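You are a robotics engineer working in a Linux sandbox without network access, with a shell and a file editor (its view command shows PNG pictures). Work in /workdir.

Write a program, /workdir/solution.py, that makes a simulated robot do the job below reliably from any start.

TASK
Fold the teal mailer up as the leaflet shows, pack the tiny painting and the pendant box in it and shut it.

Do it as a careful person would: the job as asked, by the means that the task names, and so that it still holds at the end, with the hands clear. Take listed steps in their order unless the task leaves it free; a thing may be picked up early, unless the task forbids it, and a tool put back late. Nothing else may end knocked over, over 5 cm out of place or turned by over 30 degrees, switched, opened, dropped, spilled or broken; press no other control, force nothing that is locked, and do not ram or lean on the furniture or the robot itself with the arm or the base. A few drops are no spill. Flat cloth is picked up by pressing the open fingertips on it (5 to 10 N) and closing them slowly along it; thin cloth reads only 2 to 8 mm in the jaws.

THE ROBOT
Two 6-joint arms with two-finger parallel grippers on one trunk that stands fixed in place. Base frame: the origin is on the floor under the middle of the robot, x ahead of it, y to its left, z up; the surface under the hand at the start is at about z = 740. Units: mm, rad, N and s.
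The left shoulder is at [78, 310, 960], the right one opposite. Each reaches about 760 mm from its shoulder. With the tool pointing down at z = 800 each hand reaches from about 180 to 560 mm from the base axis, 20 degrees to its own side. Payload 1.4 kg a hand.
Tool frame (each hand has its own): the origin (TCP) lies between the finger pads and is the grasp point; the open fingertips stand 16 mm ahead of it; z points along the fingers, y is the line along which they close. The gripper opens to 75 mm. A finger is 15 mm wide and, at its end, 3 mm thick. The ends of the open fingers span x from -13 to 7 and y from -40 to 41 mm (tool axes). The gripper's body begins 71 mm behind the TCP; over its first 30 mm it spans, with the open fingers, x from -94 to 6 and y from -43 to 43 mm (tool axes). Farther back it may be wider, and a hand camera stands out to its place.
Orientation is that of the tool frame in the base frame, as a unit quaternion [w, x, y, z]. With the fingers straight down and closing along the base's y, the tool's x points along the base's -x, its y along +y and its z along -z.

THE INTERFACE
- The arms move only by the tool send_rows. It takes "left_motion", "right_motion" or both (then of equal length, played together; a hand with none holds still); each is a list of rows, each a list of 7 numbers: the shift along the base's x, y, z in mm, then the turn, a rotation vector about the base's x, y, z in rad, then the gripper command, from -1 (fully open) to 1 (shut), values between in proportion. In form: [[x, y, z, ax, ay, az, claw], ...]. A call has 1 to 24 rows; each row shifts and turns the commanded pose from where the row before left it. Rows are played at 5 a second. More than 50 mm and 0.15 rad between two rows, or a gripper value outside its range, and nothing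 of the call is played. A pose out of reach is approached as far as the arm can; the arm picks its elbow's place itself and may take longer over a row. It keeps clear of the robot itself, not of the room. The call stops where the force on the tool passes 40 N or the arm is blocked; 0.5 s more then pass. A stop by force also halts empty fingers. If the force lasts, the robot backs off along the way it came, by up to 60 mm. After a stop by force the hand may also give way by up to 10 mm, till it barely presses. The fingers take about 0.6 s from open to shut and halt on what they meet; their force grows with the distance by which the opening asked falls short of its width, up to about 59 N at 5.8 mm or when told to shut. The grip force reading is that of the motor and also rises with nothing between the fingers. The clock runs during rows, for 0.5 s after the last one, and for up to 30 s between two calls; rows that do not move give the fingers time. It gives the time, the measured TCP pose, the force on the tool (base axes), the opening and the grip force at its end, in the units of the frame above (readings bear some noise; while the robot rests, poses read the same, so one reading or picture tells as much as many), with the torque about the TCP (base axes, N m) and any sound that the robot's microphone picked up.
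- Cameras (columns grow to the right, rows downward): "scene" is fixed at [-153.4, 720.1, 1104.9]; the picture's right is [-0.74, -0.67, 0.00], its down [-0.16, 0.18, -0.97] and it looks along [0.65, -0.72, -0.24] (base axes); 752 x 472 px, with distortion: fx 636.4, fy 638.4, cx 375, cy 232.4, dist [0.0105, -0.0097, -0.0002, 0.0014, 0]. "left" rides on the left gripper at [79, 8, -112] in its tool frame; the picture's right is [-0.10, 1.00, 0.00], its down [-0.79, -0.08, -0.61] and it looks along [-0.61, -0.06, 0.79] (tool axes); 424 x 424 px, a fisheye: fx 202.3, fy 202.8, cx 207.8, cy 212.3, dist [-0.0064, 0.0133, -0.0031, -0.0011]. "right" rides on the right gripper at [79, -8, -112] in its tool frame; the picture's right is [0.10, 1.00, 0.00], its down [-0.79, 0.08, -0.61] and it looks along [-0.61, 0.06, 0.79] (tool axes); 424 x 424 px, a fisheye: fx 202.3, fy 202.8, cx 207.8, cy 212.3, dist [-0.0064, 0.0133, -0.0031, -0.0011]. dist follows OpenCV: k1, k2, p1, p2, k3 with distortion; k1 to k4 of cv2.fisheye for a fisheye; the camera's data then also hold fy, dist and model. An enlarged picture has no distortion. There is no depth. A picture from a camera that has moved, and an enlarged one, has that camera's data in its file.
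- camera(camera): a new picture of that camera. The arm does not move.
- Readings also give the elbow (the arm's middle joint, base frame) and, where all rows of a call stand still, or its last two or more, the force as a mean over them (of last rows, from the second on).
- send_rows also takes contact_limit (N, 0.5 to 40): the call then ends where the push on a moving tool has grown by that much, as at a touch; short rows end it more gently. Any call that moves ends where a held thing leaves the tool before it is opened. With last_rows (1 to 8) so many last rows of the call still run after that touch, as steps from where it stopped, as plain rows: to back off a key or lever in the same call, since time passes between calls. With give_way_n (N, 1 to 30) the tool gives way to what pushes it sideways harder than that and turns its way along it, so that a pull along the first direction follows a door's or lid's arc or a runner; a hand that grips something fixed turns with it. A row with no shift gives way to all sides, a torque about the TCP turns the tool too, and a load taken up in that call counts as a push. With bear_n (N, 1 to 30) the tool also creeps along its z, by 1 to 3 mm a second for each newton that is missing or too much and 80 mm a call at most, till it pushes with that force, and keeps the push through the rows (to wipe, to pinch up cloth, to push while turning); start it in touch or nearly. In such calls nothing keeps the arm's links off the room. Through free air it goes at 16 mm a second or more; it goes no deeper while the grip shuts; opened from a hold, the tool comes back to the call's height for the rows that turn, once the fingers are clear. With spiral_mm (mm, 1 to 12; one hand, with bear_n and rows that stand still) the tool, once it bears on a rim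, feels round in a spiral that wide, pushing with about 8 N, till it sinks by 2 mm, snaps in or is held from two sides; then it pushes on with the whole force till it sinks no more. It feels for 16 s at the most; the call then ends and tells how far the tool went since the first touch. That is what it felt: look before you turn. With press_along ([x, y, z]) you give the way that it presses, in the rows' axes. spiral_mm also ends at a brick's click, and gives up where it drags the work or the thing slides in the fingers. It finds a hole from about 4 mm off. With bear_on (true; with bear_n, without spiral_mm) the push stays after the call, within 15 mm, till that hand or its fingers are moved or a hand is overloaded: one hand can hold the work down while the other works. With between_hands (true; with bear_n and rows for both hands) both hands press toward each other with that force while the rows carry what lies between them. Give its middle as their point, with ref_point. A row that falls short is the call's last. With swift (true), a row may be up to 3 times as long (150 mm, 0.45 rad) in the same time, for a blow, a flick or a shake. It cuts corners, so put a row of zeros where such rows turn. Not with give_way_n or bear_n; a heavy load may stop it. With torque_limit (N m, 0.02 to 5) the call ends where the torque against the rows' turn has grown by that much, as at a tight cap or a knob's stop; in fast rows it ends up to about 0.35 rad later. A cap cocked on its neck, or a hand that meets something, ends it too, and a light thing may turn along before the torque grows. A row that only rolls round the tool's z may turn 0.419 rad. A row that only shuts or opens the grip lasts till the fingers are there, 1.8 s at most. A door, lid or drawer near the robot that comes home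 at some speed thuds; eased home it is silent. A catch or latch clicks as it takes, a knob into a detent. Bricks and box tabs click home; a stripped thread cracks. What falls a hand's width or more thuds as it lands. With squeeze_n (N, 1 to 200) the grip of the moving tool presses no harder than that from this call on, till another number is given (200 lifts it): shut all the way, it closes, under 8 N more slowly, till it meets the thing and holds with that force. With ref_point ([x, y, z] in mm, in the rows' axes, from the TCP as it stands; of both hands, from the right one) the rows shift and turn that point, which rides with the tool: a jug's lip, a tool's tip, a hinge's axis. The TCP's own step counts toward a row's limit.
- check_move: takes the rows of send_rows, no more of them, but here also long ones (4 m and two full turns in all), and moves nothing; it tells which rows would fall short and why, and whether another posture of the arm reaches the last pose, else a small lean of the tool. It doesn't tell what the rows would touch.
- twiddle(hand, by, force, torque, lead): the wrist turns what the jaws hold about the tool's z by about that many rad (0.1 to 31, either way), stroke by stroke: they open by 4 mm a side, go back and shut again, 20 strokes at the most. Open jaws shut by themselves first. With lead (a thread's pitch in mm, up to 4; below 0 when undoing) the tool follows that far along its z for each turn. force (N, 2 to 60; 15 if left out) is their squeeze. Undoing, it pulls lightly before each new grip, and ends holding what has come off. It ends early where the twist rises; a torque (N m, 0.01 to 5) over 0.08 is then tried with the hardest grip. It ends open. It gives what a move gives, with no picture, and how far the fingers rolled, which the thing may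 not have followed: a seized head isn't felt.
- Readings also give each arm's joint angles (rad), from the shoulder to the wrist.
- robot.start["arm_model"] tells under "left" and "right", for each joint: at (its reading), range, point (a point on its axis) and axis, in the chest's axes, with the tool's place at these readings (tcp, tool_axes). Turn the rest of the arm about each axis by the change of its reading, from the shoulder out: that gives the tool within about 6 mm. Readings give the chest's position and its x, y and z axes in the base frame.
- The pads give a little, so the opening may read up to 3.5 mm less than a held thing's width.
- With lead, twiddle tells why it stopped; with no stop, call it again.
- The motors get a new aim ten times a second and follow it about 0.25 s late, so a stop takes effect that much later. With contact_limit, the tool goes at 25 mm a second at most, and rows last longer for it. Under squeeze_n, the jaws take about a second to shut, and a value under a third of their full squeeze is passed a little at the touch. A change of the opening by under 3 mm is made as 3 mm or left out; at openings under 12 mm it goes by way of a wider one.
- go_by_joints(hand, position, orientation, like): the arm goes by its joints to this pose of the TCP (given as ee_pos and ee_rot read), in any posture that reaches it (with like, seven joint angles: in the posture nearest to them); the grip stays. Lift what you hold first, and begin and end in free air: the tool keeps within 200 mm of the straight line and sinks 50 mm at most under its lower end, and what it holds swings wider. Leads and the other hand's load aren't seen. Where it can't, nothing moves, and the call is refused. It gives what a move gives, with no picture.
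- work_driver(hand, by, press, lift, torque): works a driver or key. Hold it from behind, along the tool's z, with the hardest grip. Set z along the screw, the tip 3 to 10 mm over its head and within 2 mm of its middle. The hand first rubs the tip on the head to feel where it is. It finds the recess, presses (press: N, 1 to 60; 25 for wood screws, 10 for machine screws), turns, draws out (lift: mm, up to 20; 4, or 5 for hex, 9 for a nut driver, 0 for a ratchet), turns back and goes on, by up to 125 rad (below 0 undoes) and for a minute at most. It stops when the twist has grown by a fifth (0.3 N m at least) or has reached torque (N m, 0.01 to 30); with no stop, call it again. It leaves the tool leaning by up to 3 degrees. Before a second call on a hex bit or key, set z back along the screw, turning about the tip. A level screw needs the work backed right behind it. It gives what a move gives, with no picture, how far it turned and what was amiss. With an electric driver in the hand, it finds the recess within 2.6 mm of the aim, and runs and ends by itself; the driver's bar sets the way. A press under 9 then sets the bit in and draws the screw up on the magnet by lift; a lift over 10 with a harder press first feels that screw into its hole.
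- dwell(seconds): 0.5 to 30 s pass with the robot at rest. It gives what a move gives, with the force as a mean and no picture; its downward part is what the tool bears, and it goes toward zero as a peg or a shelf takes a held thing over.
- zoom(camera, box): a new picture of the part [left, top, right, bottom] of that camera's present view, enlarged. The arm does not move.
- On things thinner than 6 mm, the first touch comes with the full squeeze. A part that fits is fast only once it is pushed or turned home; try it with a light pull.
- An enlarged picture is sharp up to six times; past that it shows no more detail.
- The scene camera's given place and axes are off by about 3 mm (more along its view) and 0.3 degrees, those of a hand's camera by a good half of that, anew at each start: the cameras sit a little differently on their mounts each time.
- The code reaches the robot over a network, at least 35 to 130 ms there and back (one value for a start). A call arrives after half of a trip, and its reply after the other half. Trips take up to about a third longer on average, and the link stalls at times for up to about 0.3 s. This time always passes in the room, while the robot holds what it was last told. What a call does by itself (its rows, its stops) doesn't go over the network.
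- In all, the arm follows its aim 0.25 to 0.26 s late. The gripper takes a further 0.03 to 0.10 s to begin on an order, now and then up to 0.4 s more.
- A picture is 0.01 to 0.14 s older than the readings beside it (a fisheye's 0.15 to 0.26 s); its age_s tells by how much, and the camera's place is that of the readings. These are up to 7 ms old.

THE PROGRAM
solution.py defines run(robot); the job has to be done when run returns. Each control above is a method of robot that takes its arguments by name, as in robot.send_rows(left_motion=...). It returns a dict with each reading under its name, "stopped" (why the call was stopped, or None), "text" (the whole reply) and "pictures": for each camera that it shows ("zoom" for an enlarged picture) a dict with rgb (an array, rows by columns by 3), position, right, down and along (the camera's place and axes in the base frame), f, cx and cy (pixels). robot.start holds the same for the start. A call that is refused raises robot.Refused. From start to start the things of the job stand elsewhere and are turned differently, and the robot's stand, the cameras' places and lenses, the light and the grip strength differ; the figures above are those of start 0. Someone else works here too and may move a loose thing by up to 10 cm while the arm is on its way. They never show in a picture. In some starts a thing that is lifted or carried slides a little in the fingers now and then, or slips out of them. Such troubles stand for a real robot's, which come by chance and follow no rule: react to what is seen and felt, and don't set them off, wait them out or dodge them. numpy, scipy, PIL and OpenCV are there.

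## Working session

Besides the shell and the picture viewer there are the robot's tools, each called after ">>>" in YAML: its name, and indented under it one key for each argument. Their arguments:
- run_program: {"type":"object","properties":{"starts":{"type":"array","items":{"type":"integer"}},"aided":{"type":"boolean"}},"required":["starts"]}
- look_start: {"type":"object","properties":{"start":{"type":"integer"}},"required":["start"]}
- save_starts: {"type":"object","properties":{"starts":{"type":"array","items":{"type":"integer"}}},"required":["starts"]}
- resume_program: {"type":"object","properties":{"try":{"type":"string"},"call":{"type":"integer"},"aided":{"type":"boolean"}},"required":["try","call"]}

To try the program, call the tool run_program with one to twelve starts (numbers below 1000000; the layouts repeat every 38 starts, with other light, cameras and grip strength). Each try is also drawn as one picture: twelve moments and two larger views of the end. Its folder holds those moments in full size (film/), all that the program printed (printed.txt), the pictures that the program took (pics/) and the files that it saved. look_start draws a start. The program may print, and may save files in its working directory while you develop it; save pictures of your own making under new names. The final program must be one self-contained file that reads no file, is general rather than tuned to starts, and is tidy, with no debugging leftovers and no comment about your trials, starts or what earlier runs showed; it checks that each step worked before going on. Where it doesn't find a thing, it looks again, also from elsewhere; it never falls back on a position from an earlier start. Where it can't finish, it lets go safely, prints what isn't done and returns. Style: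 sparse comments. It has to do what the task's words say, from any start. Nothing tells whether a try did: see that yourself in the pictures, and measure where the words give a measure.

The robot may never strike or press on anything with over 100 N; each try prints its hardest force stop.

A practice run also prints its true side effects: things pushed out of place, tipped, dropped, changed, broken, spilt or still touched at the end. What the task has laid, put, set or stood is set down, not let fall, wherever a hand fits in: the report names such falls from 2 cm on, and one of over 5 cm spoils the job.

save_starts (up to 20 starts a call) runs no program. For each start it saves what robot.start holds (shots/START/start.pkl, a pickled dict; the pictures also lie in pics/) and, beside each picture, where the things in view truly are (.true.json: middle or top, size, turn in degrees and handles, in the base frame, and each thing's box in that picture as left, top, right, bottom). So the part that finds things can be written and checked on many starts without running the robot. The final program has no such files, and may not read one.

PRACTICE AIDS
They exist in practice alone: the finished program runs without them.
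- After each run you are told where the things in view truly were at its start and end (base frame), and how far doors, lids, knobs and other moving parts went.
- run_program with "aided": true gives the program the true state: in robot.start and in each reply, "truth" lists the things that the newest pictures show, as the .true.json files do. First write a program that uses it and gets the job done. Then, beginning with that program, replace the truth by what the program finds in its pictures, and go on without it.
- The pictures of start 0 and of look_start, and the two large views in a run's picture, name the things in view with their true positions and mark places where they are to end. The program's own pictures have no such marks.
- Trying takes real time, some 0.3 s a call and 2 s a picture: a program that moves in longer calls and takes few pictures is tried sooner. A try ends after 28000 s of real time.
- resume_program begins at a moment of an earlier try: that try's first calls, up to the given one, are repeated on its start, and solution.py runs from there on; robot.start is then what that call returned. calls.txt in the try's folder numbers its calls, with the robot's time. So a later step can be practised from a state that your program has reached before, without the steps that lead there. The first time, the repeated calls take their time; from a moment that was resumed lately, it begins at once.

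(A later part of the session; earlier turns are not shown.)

>>> run_program:
  starts: [119,120,121,123,124,126,128,129,130,132,133,134]

```text
start 119: the program ran to its end; ended at 905 s after 599 calls; force stops 0; side effects: none; picture: runs/092_start119/film.png
truly, at the start (base frame, mm): teal mailer middle [424.0, -20.0, 741.0], turned -95.0 degrees; tiny painting middle [520.0, 312.0, 748.0], turned -130.0 degrees; teal mailer inside top [428.0, -20.0, 743.0], turned -95.0 degrees; pendant box middle [666.0, -204.0, 749.0], turned -121.0 degrees; teal mailer left front ear middle [352.0, 96.0, 741.0], turned to -0.0 degrees (shut 90.0, open 0.0); teal mailer right front ear middle [333.0, -121.0, 741.0], turned to -0.0 degrees (shut 90.0, open 0.0); teal mailer right wall top middle [411.0, -170.0, 741.0], turned to 0.0 degrees (shut 90.0, open 0.0); teal mailer right inner wall middle [408.0, -202.0, 741.0], turned to 0.0 degrees (shut 90.0, open 0.0); teal mailer right outer wall middle [414.0, -137.0, 741.0], turned to -0.0 degrees (shut 90.0, open 0.0); teal mailer left outer wall middle [435.0, 98.0, 741.0], turned to -0.0 degrees (shut 90.0, open 0.0); teal mailer left wall top middle [437.0, 130.0, 741.0], turned to 0.0 degrees (shut 90.0, open 0.0); teal mailer front wall middle [341.0, -13.0, 741.0], turned to 0.0 degrees (shut 90.0, open 0.0); teal mailer left inner wall middle [440.0, 162.0, 741.0], turned to 0.0 degrees (shut 90.0, open 0.0); teal mailer right back ear middle [496.0, -135.0, 741.0], turned to 0.0 degrees (shut 90.0, open 0.0); teal mailer back wall middle [507.0, -27.0, 741.0], turned to -0.0 degrees (shut 90.0, open 0.0); teal mailer left back ear middle [516.0, 81.0, 741.0], turned to 0.0 degrees (shut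 90.0, open 0.0)
truly, at the end (base frame, mm): teal mailer middle [425.0, 0.0, 741.0], turned -90.0 degrees; teal mailer right wall top middle [425.0, -85.0, 801.0], turned to 89.0 degrees (shut 90.0, open 0.0); teal mailer left wall top middle [425.0, 85.0, 801.0], turned to 89.3 degrees (shut 90.0, open 0.0); teal mailer right outer wall middle [425.0, -88.0, 771.0], turned to 89.5 degrees (shut 90.0, open 0.0); teal mailer left outer wall middle [425.0, 89.0, 771.0], turned to 89.5 degrees (shut 90.0, open 0.0); teal mailer right inner wall middle [425.0, -81.0, 772.0], turned to 90.3 degrees (shut 90.0, open 0.0); teal mailer left inner wall middle [425.0, 82.0, 772.0], turned to 90.0 degrees (shut 90.0, open 0.0); teal mailer left lid wing middle [426.0, 78.0, 777.0], turned to 88.9 degrees (shut 90.0, open 0.0); teal mailer lid middle [425.0, 0.0, 798.0], turned to 91.5 degrees (shut 90.0, open 0.0); teal mailer front wall middle [371.0, 0.0, 771.0], turned to 89.4 degrees (shut 90.0, open 0.0); teal mailer tuck flap middle [374.0, 0.0, 770.0], turned to 88.1 degrees (shut 90.0, open 0.0); teal mailer back wall middle [478.0, 0.0, 771.0], turned to 91.1 degrees (shut 90.0, open 0.0)
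truly, parts that move: teal mailer left front ear turns from 90 (shut) to 0 (open) degrees: -0 at the start, -3.9 to 138.8 on the way, 89.5 at the end; teal mailer right front ear turns from 90 (shut) to 0 (open) degrees: -0 at the start, -3.9 to 139.2 on the way, 89.5 at the end; teal mailer right wall top turns from 90 (shut) to 0 (open) degrees: 0 at the start, 0 to 99.3 on the way, 89 at the end; teal mailer right inner wall turns from 90 (shut) to 0 (open) degrees: 0 at the start, 0 to 109 on the way, 90.3 at the end; teal mailer right outer wall turns from 90 (shut) to 0 (open) degrees: -0 at the start, -0 to 90.4 on the way, 89.5 at the end; teal mailer left outer wall turns from 90 (shut) to 0 (open) degrees: -0 at the start, -0 to 90.4 on the way, 89.5 at the end; teal mailer left wall top turns from 90 (shut) to 0 (open) degrees: 0 at the start, 0 to 98 on the way, 89.3 at the end; teal mailer front wall turns from 90 (shut) to 0 (open) degrees: 0 at the start, 0 to 136.6 on the way, 89.4 at the end
The mailer is folded, packed and shut.

start 120: the program ran to its end; ended at 914 s after 574 calls; force stops 0; side effects: none; picture: runs/092_start120/film.png
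truly, at the start (base frame, mm): teal mailer middle [363.0, -11.0, 741.0], turned 51.0 degrees; tiny painting middle [465.0, 251.0, 748.0], turned -107.0 degrees; teal mailer inside top [360.0, -8.0, 743.0], turned 51.0 degrees; pendant box middle [300.0, -279.0, 749.0], turned -21.0 degrees; teal mailer left outer wall middle [289.0, -102.0, 741.0], turned to -0.0 degrees (shut 90.0, open 0.0); teal mailer left wall top middle [268.0, -127.0, 741.0], turned to 0.0 degrees (shut 90.0, open 0.0); teal mailer left front ear middle [358.0, -147.0, 741.0], turned to -0.0 degrees (shut 90.0, open 0.0); teal mailer left inner wall middle [247.0, -152.0, 741.0], turned to 0.0 degrees (shut 90.0, open 0.0); teal mailer left back ear middle [231.0, -43.0, 741.0], turned to 0.0 degrees (shut 90.0, open 0.0); teal mailer front wall middle [428.0, -64.0, 741.0], turned to 0.0 degrees (shut 90.0, open 0.0); teal mailer back wall middle [299.0, 42.0, 741.0], turned to -0.0 degrees (shut 90.0, open 0.0); teal mailer left lid wing middle [173.0, 18.0, 741.0], turned to 0.0 degrees (shut 90.0, open 0.0); teal mailer lid middle [236.0, 94.0, 741.0], turned to -0.0 degrees (shut 90.0, open 0.0); teal mailer right front ear middle [496.0, 21.0, 741.0], turned to -0.0 degrees (shut 90.0, open 0.0); teal mailer right outer wall middle [438.0, 80.0, 741.0], turned to -0.0 degrees (shut 90.0, open 0.0); teal mailer right back ear middle [369.0, 125.0, 741.0], turned to 0.0 degrees (shut 90.0, open 0.0)
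truly, at the end (base frame, mm): teal mailer middle [423.0, 12.0, 741.0], turned -98.0 degrees; teal mailer left wall top middle [435.0, 96.0, 801.0], turned to 89.0 degrees (shut 90.0, open 0.0); teal mailer right wall top middle [411.0, -73.0, 801.0], turned to 90.2 degrees (shut 90.0, open 0.0); teal mailer left outer wall middle [435.0, 99.0, 771.0], turned to 89.5 degrees (shut 90.0, open 0.0); teal mailer left inner wall middle [434.0, 92.0, 772.0], turned to 90.3 degrees (shut 90.0, open 0.0); teal mailer left lid wing middle [434.0, 88.0, 777.0], turned to 88.9 degrees (shut 90.0, open 0.0); teal mailer right outer wall middle [411.0, -76.0, 771.0], turned to 89.5 degrees (shut 90.0, open 0.0); teal mailer right inner wall middle [412.0, -69.0, 772.0], turned to 89.5 degrees (shut 90.0, open 0.0); teal mailer right lid wing middle [413.0, -65.0, 777.0], turned to 88.6 degrees (shut 90.0, open 0.0); teal mailer lid middle [424.0, 11.0, 798.0], turned to 91.5 degrees (shut 90.0, open 0.0); teal mailer front wall middle [369.0, 19.0, 771.0], turned to 89.4 degrees (shut 90.0, open 0.0); teal mailer tuck flap middle [372.0, 18.0, 770.0], turned to 88.1 degrees (shut 90.0, open 0.0); teal mailer back wall middle [476.0, 4.0, 771.0], turned to 91.1 degrees (shut 90.0, open 0.0)
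truly, parts that move: teal mailer left outer wall turns from 90 (shut) to 0 (open) degrees: -0 at the start, -0 to 90.4 on the way, 89.5 at the end; teal mailer left wall top turns from 90 (shut) to 0 (open) degrees: 0 at the start, 0 to 99.4 on the way, 89 at the end; teal mailer left front ear turns from 90 (shut) to 0 (open) degrees: -0 at the start, -5.5 to 141.7 on the way, 89.5 at the end; teal mailer left inner wall turns from 90 (shut) to 0 (open) degrees: 0 at the start, 0 to 111.8 on the way, 90.3 at the end; teal mailer left back ear turns from 90 (shut) to 0 (open) degrees: 0 at the start, -9.4 to 137.1 on the way, 89.5 at the end; teal mailer front wall turns from 90 (shut) to 0 (open) degrees: 0 at the start, 0 to 137.5 on the way, 89.4 at the end; teal mailer back wall turns from 90 (shut) to 0 (open) degrees: -0 at the start, -0 to 139.3 on the way, 91.1 at the end; teal mailer left lid wing turns from 90 (shut) to 0 (open) degrees: 0 at the start, 0 to 100.6 on the way, 88.9 at the end
The mailer is folded, packed and shut.

start 121: the program ran to its end; ended at 892 s after 572 calls; force stops 0; side effects: none; picture: runs/092_start121/film.png
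truly, at the start (base frame, mm): teal mailer middle [406.0, -103.0, 741.0], turned -49.0 degrees; tiny painting middle [404.0, 324.0, 748.0], turned -96.0 degrees; teal mailer inside top [409.0, -100.0, 743.0], turned -49.0 degrees; pendant box middle [404.0, -322.0, 749.0], turned 126.0 degrees; teal mailer left inner wall middle [285.0, 35.0, 741.0], turned to 0.0 degrees (shut 90.0, open 0.0); teal mailer left wall top middle [307.0, 11.0, 741.0], turned to 0.0 degrees (shut 90.0, open 0.0); teal mailer left outer wall middle [328.0, -14.0, 741.0], turned to -0.0 degrees (shut 90.0, open 0.0); teal mailer left front ear middle [272.0, -75.0, 741.0], turned to -0.0 degrees (shut 90.0, open 0.0); teal mailer left back ear middle [396.0, 33.0, 741.0], turned to 0.0 degrees (shut 90.0, open 0.0); teal mailer left lid wing middle [466.0, 80.0, 741.0], turned to 0.0 degrees (shut 90.0, open 0.0); teal mailer front wall middle [343.0, -157.0, 741.0], turned to 0.0 degrees (shut 90.0, open 0.0); teal mailer back wall middle [469.0, -48.0, 741.0], turned to -0.0 degrees (shut 90.0, open 0.0); teal mailer lid middle [530.0, 6.0, 741.0], turned to -0.0 degrees (shut 90.0, open 0.0); teal mailer right front ear middle [415.0, -239.0, 741.0], turned to -0.0 degrees (shut 90.0, open 0.0); teal mailer tuck flap middle [590.0, 57.0, 741.0], turned to -0.0 degrees (shut 90.0, open 0.0); teal mailer right outer wall middle [483.0, -192.0, 741.0], turned to -0.0 degrees (shut 90.0, open 0.0)
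truly, at the end (base frame, mm): teal mailer middle [421.0, -7.0, 741.0], turned -90.0 degrees; teal mailer right wall top middle [422.0, -93.0, 801.0], turned to 90.3 degrees (shut 90.0, open 0.0); teal mailer left wall top middle [420.0, 78.0, 801.0], turned to 88.9 degrees (shut 90.0, open 0.0); teal mailer right outer wall middle [422.0, -96.0, 771.0], turned to 89.5 degrees (shut 90.0, open 0.0); teal mailer right lid wing middle [422.0, -85.0, 777.0], turned to 88.9 degrees (shut 90.0, open 0.0); teal mailer right inner wall middle [422.0, -89.0, 771.0], turned to 89.0 degrees (shut 90.0, open 0.0); teal mailer left outer wall middle [420.0, 81.0, 771.0], turned to 89.5 degrees (shut 90.0, open 0.0); teal mailer left inner wall middle [420.0, 74.0, 772.0], turned to 90.4 degrees (shut 90.0, open 0.0); teal mailer left lid wing middle [421.0, 70.0, 777.0], turned to 88.9 degrees (shut 90.0, open 0.0); teal mailer lid middle [421.0, -7.0, 798.0], turned to 91.5 degrees (shut 90.0, open 0.0); teal mailer front wall middle [367.0, -8.0, 771.0], turned to 89.3 degrees (shut 90.0, open 0.0); teal mailer tuck flap middle [370.0, -8.0, 770.0], turned to 88.1 degrees (shut 90.0, open 0.0); teal mailer back wall middle [474.0, -7.0, 771.0], turned to 91.0 degrees (shut 90.0, open 0.0)
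truly, parts that move: teal mailer left inner wall turns from 90 (shut) to 0 (open) degrees: 0 at the start, 0 to 106.3 on the way, 90.4 at the end; teal mailer left wall top turns from 90 (shut) to 0 (open) degrees: 0 at the start, 0 to 98.2 on the way, 88.9 at the end; teal mailer left outer wall turns from 90 (shut) to 0 (open) degrees: -0 at the start, -0 to 90.4 on the way, 89.5 at the end; teal mailer left front ear turns from 90 (shut) to 0 (open) degrees: -0 at the start, -4.4 to 140.7 on the way, 89.5 at the end; teal mailer left back ear turns from 90 (shut) to 0 (open) degrees: 0 at the start, -8.4 to 135.3 on the way, 89.5 at the end; teal mailer left lid wing turns from 90 (shut) to 0 (open) degrees: 0 at the start, 0 to 100 on the way, 88.9 at the end; teal mailer front wall turns from 90 (shut) to 0 (open) degrees: 0 at the start, 0 to 136.9 on the way, 89.3 at the end; teal mailer back wall turns from 90 (shut) to 0 (open) degrees: -0 at the start, -0 to 138.9 on the way, 91 at the end
The mailer is folded, packed and shut.

start 123: the program ran to its end; ended at 895 s after 565 calls; force stops 0; side effects: none; picture: runs/092_start123/film.png
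truly, at the start (base frame, mm): teal mailer middle [428.0, -56.0, 741.0], turned -134.0 degrees; tiny painting middle [279.0, 111.0, 748.0], turned -140.0 degrees; teal mailer inside top [431.0, -59.0, 743.0], turned -134.0 degrees; pendant box middle [420.0, -343.0, 749.0], turned 180.0 degrees; teal mailer right inner wall middle [300.0, -187.0, 741.0], turned to 0.0 degrees (shut 90.0, open 0.0); teal mailer right wall top middle [322.0, -164.0, 741.0], turned to 0.0 degrees (shut 90.0, open 0.0); teal mailer right outer wall middle [345.0, -140.0, 741.0], turned to -0.0 degrees (shut 90.0, open 0.0); teal mailer right back ear middle [411.0, -191.0, 741.0], turned to 0.0 degrees (shut 90.0, open 0.0); teal mailer right front ear middle [293.0, -76.0, 741.0], turned to -0.0 degrees (shut 90.0, open 0.0); teal mailer right lid wing middle [477.0, -243.0, 741.0], turned to 0.0 degrees (shut 90.0, open 0.0); teal mailer back wall middle [488.0, -115.0, 741.0], turned to -0.0 degrees (shut 90.0, open 0.0); teal mailer lid middle [546.0, -172.0, 741.0], turned to -0.0 degrees (shut 90.0, open 0.0); teal mailer front wall middle [368.0, 2.0, 741.0], turned to 0.0 degrees (shut 90.0, open 0.0); teal mailer tuck flap middle [602.0, -227.0, 741.0], turned to -0.0 degrees (shut 90.0, open 0.0); teal mailer left back ear middle [562.0, -36.0, 741.0], turned to 0.0 degrees (shut 90.0, open 0.0); teal mailer left outer wall middle [510.0, 28.0, 741.0], turned to -0.0 degrees (shut 90.0, open 0.0)
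truly, at the end (base frame, mm): teal mailer middle [435.0, 6.0, 741.0], turned -89.0 degrees; teal mailer left wall top middle [434.0, 91.0, 801.0], turned to 86.2 degrees (shut 90.0, open 0.0); teal mailer left outer wall middle [434.0, 94.0, 771.0], turned to 89.5 degrees (shut 90.0, open 0.0); teal mailer right wall top middle [437.0, -79.0, 801.0], turned to 85.3 degrees (shut 90.0, open 0.0); teal mailer left inner wall middle [434.0, 87.0, 772.0], turned to 93.2 degrees (shut 90.0, open 0.0); teal mailer right front ear middle [407.0, -80.0, 770.0], turned to 89.5 degrees (shut 90.0, open 0.0); teal mailer right outer wall middle [437.0, -83.0, 771.0], turned to 89.5 degrees (shut 90.0, open 0.0); teal mailer right inner wall middle [437.0, -76.0, 772.0], turned to 94.0 degrees (shut 90.0, open 0.0); teal mailer right lid wing middle [438.0, -72.0, 777.0], turned to 89.0 degrees (shut 90.0, open 0.0); teal mailer lid middle [436.0, 6.0, 798.0], turned to 91.5 degrees (shut 90.0, open 0.0); teal mailer front wall middle [381.0, 5.0, 771.0], turned to 89.3 degrees (shut 90.0, open 0.0); teal mailer tuck flap middle [384.0, 5.0, 770.0], turned to 88.1 degrees (shut 90.0, open 0.0); teal mailer back wall middle [489.0, 7.0, 771.0], turned to 91.1 degrees (shut 90.0, open 0.0)
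truly, parts that move: teal mailer right inner wall turns from 90 (shut) to 0 (open) degrees: 0 at the start, 0 to 107.4 on the way, 94 at the end; teal mailer right wall top turns from 90 (shut) to 0 (open) degrees: 0 at the start, 0 to 98.2 on the way, 85.3 at the end; teal mailer right outer wall turns from 90 (shut) to 0 (open) degrees: -0 at the start, -0 to 90.4 on the way, 89.5 at the end; teal mailer right back ear turns from 90 (shut) to 0 (open) degrees: 0 at the start, -3.7 to 133.6 on the way, 89.5 at the end; teal mailer right front ear turns from 90 (shut) to 0 (open) degrees: -0 at the start, -6.1 to 142.1 on the way, 89.5 at the end; teal mailer right lid wing turns from 90 (shut) to 0 (open) degrees: 0 at the start, 0 to 102.3 on the way, 89 at the end; teal mailer back wall turns from 90 (shut) to 0 (open) degrees: -0 at the start, -0 to 136.5 on the way, 91.1 at the end; teal mailer lid turns from 90 (shut) to 0 (open) degrees: -0 at the start, -22.5 to 91.5 on the way, 91.5 at the end
The mailer is folded, packed and shut.

start 124: the program ran to its end; ended at 977 s after 619 calls; force stops 0; side effects: none; picture: runs/092_start124/film.png
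truly, at the start (base frame, mm): teal mailer middle [381.0, -182.0, 741.0], turned -61.0 degrees; tiny painting middle [317.0, 139.0, 748.0], turned 180.0 degrees; teal mailer inside top [384.0, -180.0, 743.0], turned -61.0 degrees; pendant box middle [462.0, -488.0, 749.0], turned 97.0 degrees; teal mailer left inner wall middle [291.0, -22.0, 741.0], turned to 0.0 degrees (shut 90.0, open 0.0); teal mailer left wall top middle [307.0, -50.0, 741.0], turned to 0.0 degrees (shut 90.0, open 0.0); teal mailer left outer wall middle [323.0, -79.0, 741.0], turned to -0.0 degrees (shut 90.0, open 0.0); teal mailer left front ear middle [256.0, -127.0, 741.0], turned to -0.0 degrees (shut 90.0, open 0.0); teal mailer left back ear middle [399.0, -47.0, 741.0], turned to 0.0 degrees (shut 90.0, open 0.0); teal mailer left lid wing middle [477.0, -14.0, 741.0], turned to 0.0 degrees (shut 90.0, open 0.0); teal mailer front wall middle [308.0, -223.0, 741.0], turned to 0.0 degrees (shut 90.0, open 0.0); teal mailer back wall middle [454.0, -141.0, 741.0], turned to -0.0 degrees (shut 90.0, open 0.0); teal mailer lid middle [525.0, -100.0, 741.0], turned to -0.0 degrees (shut 90.0, open 0.0); teal mailer right front ear middle [363.0, -317.0, 741.0], turned to -0.0 degrees (shut 90.0, open 0.0); teal mailer right outer wall middle [439.0, -284.0, 741.0], turned to -0.0 degrees (shut 90.0, open 0.0); teal mailer tuck flap middle [593.0, -62.0, 741.0], turned to -0.0 degrees (shut 90.0, open 0.0)
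truly, at the end (base frame, mm): teal mailer middle [420.0, 5.0, 741.0], turned -94.0 degrees; teal mailer left wall top middle [426.0, 90.0, 801.0], turned to 87.7 degrees (shut 90.0, open 0.0); teal mailer right wall top middle [414.0, -80.0, 801.0], turned to 89.1 degrees (shut 90.0, open 0.0); teal mailer left outer wall middle [426.0, 93.0, 771.0], turned to 89.5 degrees (shut 90.0, open 0.0); teal mailer left inner wall middle [426.0, 86.0, 772.0], turned to 91.6 degrees (shut 90.0, open 0.0); teal mailer left lid wing middle [426.0, 82.0, 777.0], turned to 88.9 degrees (shut 90.0, open 0.0); teal mailer right outer wall middle [414.0, -84.0, 771.0], turned to 89.5 degrees (shut 90.0, open 0.0); teal mailer right inner wall middle [414.0, -77.0, 772.0], turned to 90.3 degrees (shut 90.0, open 0.0); teal mailer right lid wing middle [415.0, -73.0, 777.0], turned to 88.8 degrees (shut 90.0, open 0.0); teal mailer lid middle [420.0, 5.0, 798.0], turned to 91.5 degrees (shut 90.0, open 0.0); teal mailer front wall middle [366.0, 8.0, 771.0], turned to 89.3 degrees (shut 90.0, open 0.0); teal mailer tuck flap middle [369.0, 8.0, 770.0], turned to 88.1 degrees (shut 90.0, open 0.0); teal mailer back wall middle [473.0, 1.0, 771.0], turned to 91.1 degrees (shut 90.0, open 0.0); leaflet middle [754.0, -185.0, 873.0], turned -95.0 degrees
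truly, parts that move: teal mailer left inner wall turns from 90 (shut) to 0 (open) degrees: 0 at the start, 0 to 109.6 on the way, 91.6 at the end; teal mailer left wall top turns from 90 (shut) to 0 (open) degrees: 0 at the start, 0 to 98.1 on the way, 87.7 at the end; teal mailer left outer wall turns from 90 (shut) to 0 (open) degrees: -0 at the start, -0 to 90.4 on the way, 89.5 at the end; teal mailer left front ear turns from 90 (shut) to 0 (open) degrees: -0 at the start, -5.8 to 139.2 on the way, 89.5 at the end; teal mailer left back ear turns from 90 (shut) to 0 (open) degrees: 0 at the start, -7.5 to 132.7 on the way, 89.5 at the end; teal mailer left lid wing turns from 90 (shut) to 0 (open) degrees: 0 at the start, 0 to 101 on the way, 88.9 at the end; teal mailer front wall turns from 90 (shut) to 0 (open) degrees: 0 at the start, 0 to 137.6 on the way, 89.3 at the end; teal mailer back wall turns from 90 (shut) to 0 (open) degrees: -0 at the start, -0 to 138.4 on the way, 91.1 at the end
The mailer is folded, packed and shut.

start 126: the program ran to its end; ended at 994 s after 633 calls; force stops 0; side effects: none; picture: runs/092_start126/film.png
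truly, at the start (base frame, mm): teal mailer middle [459.0, -115.0, 741.0], turned -79.0 degrees; tiny painting middle [585.0, 183.0, 748.0], turned 168.0 degrees; teal mailer inside top [463.0, -114.0, 743.0], turned -79.0 degrees; pendant box middle [661.0, -369.0, 749.0], turned -34.0 degrees; teal mailer right inner wall middle [492.0, -295.0, 741.0], turned to 0.0 degrees (shut 90.0, open 0.0); teal mailer right front ear middle [398.0, -237.0, 741.0], turned to -0.0 degrees (shut 90.0, open 0.0); teal mailer right wall top middle [487.0, -263.0, 741.0], turned to 0.0 degrees (shut 90.0, open 0.0); teal mailer right outer wall middle [481.0, -231.0, 741.0], turned to -0.0 degrees (shut 90.0, open 0.0)
truly, at the end (base frame, mm): teal mailer middle [442.0, 5.0, 741.0], turned -96.0 degrees; teal mailer left wall top middle [450.0, 90.0, 800.0], turned to 90.9 degrees (shut 90.0, open 0.0); teal mailer right wall top middle [433.0, -80.0, 800.0], turned to 90.5 degrees (shut 90.0, open 0.0); teal mailer left front ear middle [420.0, 92.0, 770.0], turned to 89.5 degrees (shut 90.0, open 0.0); teal mailer left outer wall middle [450.0, 93.0, 771.0], turned to 89.5 degrees (shut 90.0, open 0.0); teal mailer left lid wing middle [450.0, 82.0, 777.0], turned to 88.9 degrees (shut 90.0, open 0.0); teal mailer left inner wall middle [450.0, 86.0, 771.0], turned to 88.4 degrees (shut 90.0, open 0.0); teal mailer right outer wall middle [433.0, -83.0, 771.0], turned to 89.5 degrees (shut 90.0, open 0.0); teal mailer right inner wall middle [433.0, -76.0, 771.0], turned to 88.8 degrees (shut 90.0, open 0.0); teal mailer lid middle [442.0, 5.0, 798.0], turned to 91.5 degrees (shut 90.0, open 0.0); teal mailer front wall middle [387.0, 10.0, 771.0], turned to 89.3 degrees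 (shut 90.0, open 0.0); teal mailer tuck flap middle [390.0, 10.0, 770.0], turned to 88.1 degrees (shut 90.0, open 0.0); teal mailer back wall middle [495.0, -1.0, 771.0], turned to 91.0 degrees (shut 90.0, open 0.0)
truly, parts that move: teal mailer right inner wall turns from 90 (shut) to 0 (open) degrees: 0 at the start, 0 to 109.7 on the way, 88.8 at the end; teal mailer right front ear turns from 90 (shut) to 0 (open) degrees: -0 at the start, -6 to 143.7 on the way, 89.5 at the end; teal mailer right wall top turns from 90 (shut) to 0 (open) degrees: 0 at the start, 0 to 98 on the way, 90.5 at the end; teal mailer right outer wall turns from 90 (shut) to 0 (open) degrees: -0 at the start, -0 to 90.4 on the way, 89.5 at the end; teal mailer front wall turns from 90 (shut) to 0 (open) degrees: 0 at the start, 0 to 137.7 on the way, 89.3 at the end; teal mailer right back ear turns from 90 (shut) to 0 (open) degrees: 0 at the start, -5.9 to 139.7 on the way, 89.5 at the end; teal mailer left inner wall turns from 90 (shut) to 0 (open) degrees: 0 at the start, 0 to 108.7 on the way, 88.4 at the end; teal mailer back wall turns from 90 (shut) to 0 (open) degrees: -0 at the start, -0 to 137.6 on the way, 91 at the end
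The mailer is folded, packed and shut.

start 128: the program ran to its end; ended at 849 s after 553 calls; force stops 0; side effects: none; picture: runs/092_start128/film.png
truly, at the start (base frame, mm): teal mailer middle [494.0, 26.0, 741.0], turned -179.0 degrees; tiny painting middle [358.0, 342.0, 748.0], turned 168.0 degrees; teal mailer inside top [494.0, 22.0, 743.0], turned -179.0 degrees; pendant box middle [413.0, -342.0, 749.0], turned -75.0 degrees; teal mailer right lid wing middle [399.0, -142.0, 741.0], turned to 0.0 degrees (shut 90.0, open 0.0); teal mailer right front ear middle [383.0, 106.0, 741.0], turned to -0.0 degrees (shut 90.0, open 0.0); teal mailer right inner wall middle [311.0, 22.0, 741.0], turned to 0.0 degrees (shut 90.0, open 0.0); teal mailer right wall top middle [343.0, 23.0, 741.0], turned to 0.0 degrees (shut 90.0, open 0.0); teal mailer right outer wall middle [376.0, 23.0, 741.0], turned to -0.0 degrees (shut 90.0, open 0.0); teal mailer right back ear middle [387.0, -59.0, 741.0], turned to 0.0 degrees (shut 90.0, open 0.0); teal mailer lid middle [498.0, -139.0, 741.0], turned to -0.0 degrees (shut 90.0, open 0.0); teal mailer tuck flap middle [500.0, -217.0, 741.0], turned to -0.0 degrees (shut 90.0, open 0.0); teal mailer front wall middle [492.0, 109.0, 741.0], turned to 0.0 degrees (shut 90.0, open 0.0); teal mailer back wall middle [496.0, -57.0, 741.0], turned to -0.0 degrees (shut 90.0, open 0.0); teal mailer left lid wing middle [597.0, -137.0, 741.0], turned to 0.0 degrees (shut 90.0, open 0.0); teal mailer left back ear middle [605.0, -53.0, 741.0], turned to 0.0 degrees (shut 90.0, open 0.0)
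truly, at the end (base frame, mm): teal mailer middle [425.0, 7.0, 741.0], turned -88.0 degrees; teal mailer left wall top middle [423.0, 92.0, 800.0], turned to 91.3 degrees (shut 90.0, open 0.0); teal mailer right wall top middle [428.0, -78.0, 800.0], turned to 92.2 degrees (shut 90.0, open 0.0); teal mailer left outer wall middle [422.0, 96.0, 771.0], turned to 89.5 degrees (shut 90.0, open 0.0); teal mailer left lid wing middle [424.0, 85.0, 777.0], turned to 88.9 degrees (shut 90.0, open 0.0); teal mailer left inner wall middle [423.0, 89.0, 771.0], turned to 88.0 degrees (shut 90.0, open 0.0); teal mailer right outer wall middle [428.0, -81.0, 771.0], turned to 89.5 degrees (shut 90.0, open 0.0); teal mailer right inner wall middle [428.0, -74.0, 771.0], turned to 87.2 degrees (shut 90.0, open 0.0); teal mailer lid middle [426.0, 7.0, 798.0], turned to 91.5 degrees (shut 90.0, open 0.0); teal mailer front wall middle [371.0, 5.0, 771.0], turned to 89.3 degrees (shut 90.0, open 0.0); teal mailer tuck flap middle [374.0, 6.0, 770.0], turned to 88.1 degrees (shut 90.0, open 0.0); teal mailer back wall middle [479.0, 9.0, 771.0], turned to 91.1 degrees (shut 90.0, open 0.0)
truly, parts that move: teal mailer right lid wing turns from 90 (shut) to 0 (open) degrees: 0 at the start, 0 to 101.8 on the way, 88.9 at the end; teal mailer right front ear turns from 90 (shut) to 0 (open) degrees: -0 at the start, -4.2 to 143.4 on the way, 89.5 at the end; teal mailer right inner wall turns from 90 (shut) to 0 (open) degrees: 0 at the start, 0 to 108.4 on the way, 87.2 at the end; teal mailer right wall top turns from 90 (shut) to 0 (open) degrees: 0 at the start, 0 to 99.4 on the way, 92.2 at the end; teal mailer right outer wall turns from 90 (shut) to 0 (open) degrees: -0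 at the start, -0 to 90.4 on the way, 89.5 at the end; teal mailer right back ear turns from 90 (shut) to 0 (open) degrees: 0 at the start, -7.2 to 138.8 on the way, 89.5 at the end; teal mailer lid turns from 90 (shut) to 0 (open) degrees: -0 at the start, -16.8 to 91.5 on the way, 91.5 at the end; teal mailer tuck flap turns from 90 (shut) to 0 (open) degrees: -0 at the start, -3.3 to 119.5 on the way, 88.1 at the end
The mailer is folded, packed and shut.

start 129: the program ran to its end; ended at 923 s after 588 calls; force stops 0; side effects: none; picture: runs/092_start129/film.png
truly, at the start (base frame, mm): teal mailer middle [501.0, -78.0, 741.0], turned 137.0 degrees; tiny painting middle [358.0, 242.0, 748.0], turned -61.0 degrees; teal mailer inside top [499.0, -81.0, 743.0], turned 137.0 degrees; pendant box middle [554.0, -369.0, 749.0], turned 69.0 degrees; teal mailer right inner wall middle [368.0, 48.0, 741.0], turned to 0.0 degrees (shut 90.0, open 0.0); teal mailer right wall top middle [392.0, 25.0, 741.0], turned to 0.0 degrees (shut 90.0, open 0.0); teal mailer right outer wall middle [416.0, 3.0, 741.0], turned to -0.0 degrees (shut 90.0, open 0.0); teal mailer right front ear middle [479.0, 56.0, 741.0], turned to -0.0 degrees (shut 90.0, open 0.0); teal mailer right back ear middle [366.0, -63.0, 741.0], turned to 0.0 degrees (shut 90.0, open 0.0); teal mailer right lid wing middle [316.0, -131.0, 741.0], turned to 0.0 degrees (shut 90.0, open 0.0); teal mailer tuck flap middle [334.0, -255.0, 741.0], turned to -0.0 degrees (shut 90.0, open 0.0); teal mailer front wall middle [559.0, -18.0, 741.0], turned to 0.0 degrees (shut 90.0, open 0.0); teal mailer back wall middle [444.0, -139.0, 741.0], turned to -0.0 degrees (shut 90.0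, open 0.0); teal mailer lid middle [388.0, -199.0, 741.0], turned to -0.0 degrees (shut 90.0, open 0.0); teal mailer left lid wing middle [459.0, -267.0, 741.0], turned to 0.0 degrees (shut 90.0, open 0.0); teal mailer left front ear middle [637.0, -93.0, 741.0], turned to -0.0 degrees (shut 90.0, open 0.0)
truly, at the end (base frame, mm): teal mailer middle [422.0, 11.0, 741.0], turned -86.0 degrees; teal mailer left wall top middle [416.0, 96.0, 801.0], turned to 88.7 degrees (shut 90.0, open 0.0); teal mailer right wall top middle [427.0, -75.0, 801.0], turned to 87.5 degrees (shut 90.0, open 0.0); teal mailer left outer wall middle [416.0, 99.0, 771.0], turned to 89.5 degrees (shut 90.0, open 0.0); teal mailer left lid wing middle [418.0, 88.0, 777.0], turned to 88.8 degrees (shut 90.0, open 0.0); teal mailer left inner wall middle [416.0, 92.0, 772.0], turned to 90.7 degrees (shut 90.0, open 0.0); teal mailer right outer wall middle [427.0, -78.0, 771.0], turned to 89.5 degrees (shut 90.0, open 0.0); teal mailer right inner wall middle [427.0, -71.0, 772.0], turned to 91.8 degrees (shut 90.0, open 0.0); teal mailer lid middle [422.0, 11.0, 798.0], turned to 91.5 degrees (shut 90.0, open 0.0); teal mailer front wall middle [367.0, 7.0, 771.0], turned to 89.3 degrees (shut 90.0, open 0.0); teal mailer tuck flap middle [370.0, 7.0, 770.0], turned to 88.1 degrees (shut 90.0, open 0.0); teal mailer back wall middle [475.0, 14.0, 771.0], turned to 91.0 degrees (shut 90.0, open 0.0)
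truly, parts that move: teal mailer right inner wall turns from 90 (shut) to 0 (open) degrees: 0 at the start, 0 to 105.6 on the way, 91.8 at the end; teal mailer right wall top turns from 90 (shut) to 0 (open) degrees: 0 at the start, 0 to 99.1 on the way, 87.5 at the end; teal mailer right outer wall turns from 90 (shut) to 0 (open) degrees: -0 at the start, -0 to 90.4 on the way, 89.5 at the end; teal mailer right front ear turns from 90 (shut) to 0 (open) degrees: -0 at the start, -3.7 to 144.7 on the way, 89.5 at the end; teal mailer right back ear turns from 90 (shut) to 0 (open) degrees: 0 at the start, -7.3 to 143.9 on the way, 89.5 at the end; teal mailer right lid wing turns from 90 (shut) to 0 (open) degrees: 0 at the start, 0 to 100.7 on the way, 88.9 at the end; teal mailer tuck flap turns from 90 (shut) to 0 (open) degrees: -0 at the start, -2.6 to 119.2 on the way, 88.1 at the end; teal mailer front wall turns from 90 (shut) to 0 (open) degrees: 0 at the start, 0 to 136.5 on the way, 89.3 at the end
The mailer is folded, packed and shut.

start 130: the program ran to its end; ended at 966 s after 605 calls; force stops 0; side effects: none; picture: runs/092_start130/film.png
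truly, at the start (base frame, mm): teal mailer middle [449.0, -36.0, 741.0], turned -144.0 degrees; tiny painting middle [431.0, 232.0, 748.0], turned -17.0 degrees; teal mailer inside top [452.0, -39.0, 743.0], turned -144.0 degrees; pendant box middle [391.0, -285.0, 749.0], turned 169.0 degrees; teal mailer right inner wall middle [301.0, -144.0, 741.0], turned to 0.0 degrees (shut 90.0, open 0.0); teal mailer right back ear middle [410.0, -166.0, 741.0], turned to 0.0 degrees (shut 90.0, open 0.0); teal mailer right wall top middle [327.0, -125.0, 741.0], turned to 0.0 degrees (shut 90.0, open 0.0); teal mailer right outer wall middle [354.0, -105.0, 741.0], turned to -0.0 degrees (shut 90.0, open 0.0); teal mailer right lid wing middle [467.0, -228.0, 741.0], turned to 0.0 degrees (shut 90.0, open 0.0); teal mailer right front ear middle [313.0, -33.0, 741.0], turned to -0.0 degrees (shut 90.0, open 0.0); teal mailer back wall middle [498.0, -104.0, 741.0], turned to -0.0 degrees (shut 90.0, open 0.0); teal mailer lid middle [546.0, -170.0, 741.0], turned to -0.0 degrees (shut 90.0, open 0.0); teal mailer front wall middle [400.0, 31.0, 741.0], turned to 0.0 degrees (shut 90.0, open 0.0); teal mailer tuck flap middle [592.0, -233.0, 741.0], turned to -0.0 degrees (shut 90.0, open 0.0); teal mailer left back ear middle [585.0, -39.0, 741.0], turned to 0.0 degrees (shut 90.0, open 0.0); teal mailer left lid wing middle [627.0, -113.0, 741.0], turned to 0.0 degrees (shut 90.0, open 0.0)
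truly, at the end (base frame, mm): teal mailer middle [424.0, 4.0, 741.0], turned -91.0 degrees; teal mailer left wall top middle [425.0, 90.0, 800.0], turned to 90.9 degrees (shut 90.0, open 0.0); teal mailer right wall top middle [423.0, -81.0, 801.0], turned to 89.2 degrees (shut 90.0, open 0.0); teal mailer left front ear middle [394.0, 90.0, 770.0], turned to 89.5 degrees (shut 90.0, open 0.0); teal mailer left outer wall middle [425.0, 93.0, 771.0], turned to 89.5 degrees (shut 90.0, open 0.0); teal mailer left lid wing middle [426.0, 82.0, 777.0], turned to 88.6 degrees (shut 90.0, open 0.0); teal mailer left inner wall middle [425.0, 86.0, 771.0], turned to 88.7 degrees (shut 90.0, open 0.0); teal mailer right outer wall middle [423.0, -84.0, 771.0], turned to 89.5 degrees (shut 90.0, open 0.0); teal mailer right inner wall middle [423.0, -77.0, 772.0], turned to 90.1 degrees (shut 90.0, open 0.0); teal mailer lid middle [425.0, 4.0, 798.0], turned to 91.5 degrees (shut 90.0, open 0.0); teal mailer front wall middle [370.0, 5.0, 771.0], turned to 89.3 degrees (shut 90.0, open 0.0); teal mailer tuck flap middle [373.0, 5.0, 770.0], turned to 88.1 degrees (shut 90.0, open 0.0); teal mailer back wall middle [478.0, 4.0, 771.0], turned to 91.1 degrees (shut 90.0, open 0.0)
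truly, parts that move: teal mailer right inner wall turns from 90 (shut) to 0 (open) degrees: 0 at the start, 0 to 105.3 on the way, 90.1 at the end; teal mailer right back ear turns from 90 (shut) to 0 (open) degrees: 0 at the start, -5.3 to 141.5 on the way, 89.5 at the end; teal mailer right wall top turns from 90 (shut) to 0 (open) degrees: 0 at the start, 0 to 99.1 on the way, 89.2 at the end; teal mailer right outer wall turns from 90 (shut) to 0 (open) degrees: -0 at the start, -0 to 90.4 on the way, 89.5 at the end; teal mailer right lid wing turns from 90 (shut) to 0 (open) degrees: 0 at the start, -0.7 to 100.4 on the way, 88.9 at the end; teal mailer right front ear turns from 90 (shut) to 0 (open) degrees: -0 at the start, -4.3 to 142.8 on the way, 89.5 at the end; teal mailer back wall turns from 90 (shut) to 0 (open) degrees: -0 at the start, -0 to 137.3 on the way, 91.1 at the end; teal mailer lid turns from 90 (shut) to 0 (open) degrees: -0 at the start, -18.8 to 91.5 on the way, 91.5 at the end
The mailer is folded, packed and shut.

start 132: the program ran to its end; ended at 902 s after 604 calls; force stops 0; side effects: none; picture: runs/092_start132/film.png
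truly, at the start (base frame, mm): teal mailer middle [389.0, 40.0, 741.0], turned 30.0 degrees; tiny painting middle [535.0, 243.0, 748.0], turned 178.0 degrees; teal mailer inside top [387.0, 43.0, 743.0], turned 30.0 degrees; pendant box middle [477.0, -192.0, 749.0], turned 113.0 degrees; teal mailer tuck flap middle [268.0, 251.0, 741.0], turned to -0.0 degrees (shut 90.0, open 0.0); teal mailer right lid wing middle [392.0, 233.0, 741.0], turned to 0.0 degrees (shut 90.0, open 0.0); teal mailer lid middle [307.0, 184.0, 741.0], turned to -0.0 degrees (shut 90.0, open 0.0)
truly, at the end (base frame, mm): teal mailer middle [432.0, 9.0, 741.0], turned -92.0 degrees; teal mailer left wall top middle [434.0, 94.0, 800.0], turned to 91.2 degrees (shut 90.0, open 0.0); teal mailer right wall top middle [429.0, -76.0, 800.0], turned to 92.5 degrees (shut 90.0, open 0.0); teal mailer left outer wall middle [435.0, 97.0, 771.0], turned to 89.5 degrees (shut 90.0, open 0.0); teal mailer right outer wall middle [429.0, -80.0, 771.0], turned to 89.6 degrees (shut 90.0, open 0.0); teal mailer left lid wing middle [435.0, 86.0, 777.0], turned to 88.9 degrees (shut 90.0, open 0.0); teal mailer left inner wall middle [434.0, 90.0, 771.0], turned to 88.1 degrees (shut 90.0, open 0.0); teal mailer right lid wing middle [430.0, -69.0, 777.0], turned to 88.5 degrees (shut 90.0, open 0.0); teal mailer right inner wall middle [429.0, -73.0, 771.0], turned to 87.2 degrees (shut 90.0, open 0.0); teal mailer lid middle [432.0, 9.0, 798.0], turned to 91.5 degrees (shut 90.0, open 0.0); teal mailer front wall middle [377.0, 11.0, 771.0], turned to 89.3 degrees (shut 90.0, open 0.0); teal mailer tuck flap middle [380.0, 11.0, 770.0], turned to 88.1 degrees (shut 90.0, open 0.0); teal mailer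 back wall middle [485.0, 7.0, 771.0], turned to 91.0 degrees (shut 90.0, open 0.0)
truly, parts that move: teal mailer tuck flap turns from 90 (shut) to 0 (open) degrees: -0 at the start, -1.4 to 117.6 on the way, 88.1 at the end; teal mailer right lid wing turns from 90 (shut) to 0 (open) degrees: 0 at the start, -0.1 to 103.2 on the way, 88.5 at the end; teal mailer lid turns from 90 (shut) to 0 (open) degrees: -0 at the start, -21.6 to 91.5 on the way, 91.5 at the end; teal mailer right back ear turns from 90 (shut) to 0 (open) degrees: 0 at the start, -6.4 to 149.4 on the way, 89.5 at the end; teal mailer back wall turns from 90 (shut) to 0 (open) degrees: -0 at the start, -0 to 137.9 on the way, 91 at the end; teal mailer left front ear turns from 90 (shut) to 0 (open) degrees: -0 at the start, -9.2 to 142.4 on the way, 89.5 at the end; teal mailer left lid wing turns from 90 (shut) to 0 (open) degrees: 0 at the start, -0.2 to 101.9 on the way, 88.9 at the end; teal mailer right outer wall turns from 90 (shut) to 0 (open) degrees: -0 at the start, -0 to 90.4 on the way, 89.6 at the end
The mailer is folded, packed and shut.

start 133: the program ran to its end; ended at 901 s after 581 calls; force stops 0; side effects: none; picture: runs/092_start133/film.png
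truly, at the start (base frame, mm): teal mailer middle [461.0, 52.0, 741.0], turned -104.0 degrees; tiny painting middle [654.0, 208.0, 748.0], turned 37.0 degrees; teal mailer inside top [465.0, 51.0, 743.0], turned -104.0 degrees; pendant box middle [522.0, -429.0, 749.0], turned -135.0 degrees; teal mailer front wall middle [381.0, 73.0, 741.0], turned to 0.0 degrees (shut 90.0, open 0.0); teal mailer left front ear middle [409.0, 178.0, 741.0], turned to -0.0 degrees (shut 90.0, open 0.0); teal mailer right front ear middle [355.0, -33.0, 741.0], turned to -0.0 degrees (shut 90.0, open 0.0); teal mailer left outer wall middle [491.0, 167.0, 741.0], turned to -0.0 degrees (shut 90.0, open 0.0); teal mailer left wall top middle [499.0, 198.0, 741.0], turned to 0.0 degrees (shut 90.0, open 0.0); teal mailer left inner wall middle [507.0, 230.0, 741.0], turned to 0.0 degrees (shut 90.0, open 0.0); teal mailer right outer wall middle [432.0, -62.0, 741.0], turned to -0.0 degrees (shut 90.0, open 0.0); teal mailer left back ear middle [568.0, 137.0, 741.0], turned to 0.0 degrees (shut 90.0, open 0.0); teal mailer back wall middle [542.0, 32.0, 741.0], turned to -0.0 degrees (shut 90.0, open 0.0); teal mailer right wall top middle [424.0, -94.0, 741.0], turned to 0.0 degrees (shut 90.0, open 0.0); teal mailer right inner wall middle [416.0, -125.0, 741.0], turned to 0.0 degrees (shut 90.0, open 0.0); teal mailer right back ear middle [514.0, -73.0, 741.0], turned to 0.0 degrees (shut 90.0, open 0.0)
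truly, at the end (base frame, mm): teal mailer middle [428.0, -1.0, 741.0], turned -87.0 degrees; teal mailer right wall top middle [432.0, -86.0, 801.0], turned to 88.4 degrees (shut 90.0, open 0.0); teal mailer left wall top middle [425.0, 84.0, 800.0], turned to 90.7 degrees (shut 90.0, open 0.0); teal mailer right outer wall middle [432.0, -89.0, 771.0], turned to 89.5 degrees (shut 90.0, open 0.0); teal mailer left outer wall middle [424.0, 88.0, 771.0], turned to 89.6 degrees (shut 90.0, open 0.0); teal mailer right inner wall middle [432.0, -82.0, 772.0], turned to 90.9 degrees (shut 90.0, open 0.0); teal mailer right lid wing middle [433.0, -78.0, 777.0], turned to 88.9 degrees (shut 90.0, open 0.0); teal mailer left inner wall middle [425.0, 81.0, 771.0], turned to 89.6 degrees (shut 90.0, open 0.0); teal mailer left lid wing middle [426.0, 77.0, 777.0], turned to 87.9 degrees (shut 90.0, open 0.0); teal mailer lid middle [429.0, -1.0, 798.0], turned to 91.5 degrees (shut 90.0, open 0.0); teal mailer front wall middle [374.0, -3.0, 771.0], turned to 89.3 degrees (shut 90.0, open 0.0); teal mailer tuck flap middle [377.0, -3.0, 770.0], turned to 88.1 degrees (shut 90.0, open 0.0); teal mailer back wall middle [482.0, 2.0, 771.0], turned to 91.0 degrees (shut 90.0, open 0.0)
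truly, parts that move: teal mailer front wall turns from 90 (shut) to 0 (open) degrees: 0 at the start, 0 to 136 on the way, 89.3 at the end; teal mailer left front ear turns from 90 (shut) to 0 (open) degrees: -0 at the start, -3 to 144.5 on the way, 89.5 at the end; teal mailer right front ear turns from 90 (shut) to 0 (open) degrees: -0 at the start, -3 to 140.9 on the way, 89.5 at the end; teal mailer left outer wall turns from 90 (shut) to 0 (open) degrees: -0 at the start, -0 to 90.4 on the way, 89.6 at the end; teal mailer left wall top turns from 90 (shut) to 0 (open) degrees: 0 at the start, 0 to 97.9 on the way, 90.7 at the end; teal mailer left inner wall turns from 90 (shut) to 0 (open) degrees: 0 at the start, 0 to 104.9 on the way, 89.6 at the end; teal mailer right outer wall turns from 90 (shut) to 0 (open) degrees: -0 at the start, -0 to 90.4 on the way, 89.5 at the end; teal mailer left back ear turns from 90 (shut) to 0 (open) degrees: 0 at the start, -6.9 to 138.1 on the way, 89.5 at the end
The mailer is folded, packed and shut.

start 134: the program ran to its end; ended at 902 s after 570 calls; force stops 0; side effects: none; picture: runs/092_start134/film.png
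truly, at the start (base frame, mm): teal mailer middle [387.0, 27.0, 741.0], turned -67.0 degrees; tiny painting middle [432.0, 270.0, 748.0], turned -173.0 degrees; teal mailer inside top [391.0, 28.0, 743.0], turned -67.0 degrees; pendant box middle [278.0, -373.0, 749.0], turned -75.0 degrees; teal mailer left outer wall middle [341.0, 135.0, 741.0], turned to -0.0 degrees (shut 90.0, open 0.0); teal mailer left front ear middle [269.0, 95.0, 741.0], turned to -0.0 degrees (shut 90.0, open 0.0); teal mailer left wall top middle [328.0, 165.0, 741.0], turned to 0.0 degrees (shut 90.0, open 0.0); teal mailer left inner wall middle [316.0, 195.0, 741.0], turned to 0.0 degrees (shut 90.0, open 0.0); teal mailer left back ear middle [420.0, 159.0, 741.0], turned to 0.0 degrees (shut 90.0, open 0.0); teal mailer right front ear middle [354.0, -106.0, 741.0], turned to -0.0 degrees (shut 90.0, open 0.0); teal mailer front wall middle [311.0, -6.0, 741.0], turned to 0.0 degrees (shut 90.0, open 0.0); teal mailer back wall middle [464.0, 59.0, 741.0], turned to -0.0 degrees (shut 90.0, open 0.0); teal mailer right outer wall middle [433.0, -82.0, 741.0], turned to -0.0 degrees (shut 90.0, open 0.0); teal mailer right wall top middle [446.0, -112.0, 741.0], turned to 0.0 degrees (shut 90.0, open 0.0); teal mailer right inner wall middle [458.0, -142.0, 741.0], turned to 0.0 degrees (shut 90.0, open 0.0); teal mailer left lid wing middle [502.0, 182.0, 741.0], turned to 0.0 degrees (shut 90.0, open 0.0)
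truly, at the end (base frame, mm): teal mailer middle [438.0, 5.0, 741.0], turned -94.0 degrees; teal mailer left wall top middle [444.0, 90.0, 801.0], turned to 87.8 degrees (shut 90.0, open 0.0); teal mailer right wall top middle [432.0, -80.0, 801.0], turned to 88.3 degrees (shut 90.0, open 0.0); teal mailer left outer wall middle [445.0, 93.0, 771.0], turned to 89.5 degrees (shut 90.0, open 0.0); teal mailer left inner wall middle [444.0, 86.0, 772.0], turned to 91.6 degrees (shut 90.0, open 0.0); teal mailer right outer wall middle [431.0, -83.0, 771.0], turned to 89.5 degrees (shut 90.0, open 0.0); teal mailer right inner wall middle [432.0, -76.0, 772.0], turned to 91.0 degrees (shut 90.0, open 0.0); teal mailer right lid wing middle [433.0, -72.0, 777.0], turned to 88.9 degrees (shut 90.0, open 0.0); teal mailer lid middle [438.0, 5.0, 798.0], turned to 91.5 degrees (shut 90.0, open 0.0); teal mailer front wall middle [384.0, 9.0, 771.0], turned to 89.3 degrees (shut 90.0, open 0.0); teal mailer tuck flap middle [387.0, 9.0, 770.0], turned to 88.1 degrees (shut 90.0, open 0.0); teal mailer back wall middle [491.0, 1.0, 771.0], turned to 91.0 degrees (shut 90.0, open 0.0); leaflet middle [732.0, -117.0, 873.0], turned -97.0 degrees
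truly, parts that move: teal mailer left outer wall turns from 90 (shut) to 0 (open) degrees: -0 at the start, -0 to 90.4 on the way, 89.5 at the end; teal mailer left front ear turns from 90 (shut) to 0 (open) degrees: -0 at the start, -0.8 to 143.1 on the way, 89.5 at the end; teal mailer left wall top turns from 90 (shut) to 0 (open) degrees: 0 at the start, 0 to 99 on the way, 87.8 at the end; teal mailer left inner wall turns from 90 (shut) to 0 (open) degrees: 0 at the start, 0 to 111.9 on the way, 91.6 at the end; teal mailer left back ear turns from 90 (shut) to 0 (open) degrees: 0 at the start, -5 to 132.6 on the way, 89.5 at the end; teal mailer right front ear turns from 90 (shut) to 0 (open) degrees: -0 at the start, -0.8 to 138.4 on the way, 89.5 at the end; teal mailer front wall turns from 90 (shut) to 0 (open) degrees: 0 at the start, 0 to 134.6 on the way, 89.3 at the end; teal mailer back wall turns from 90 (shut) to 0 (open) degrees: -0 at the start, -0 to 137.2 on the way, 91 at the end
The mailer is folded, packed and shut.
```

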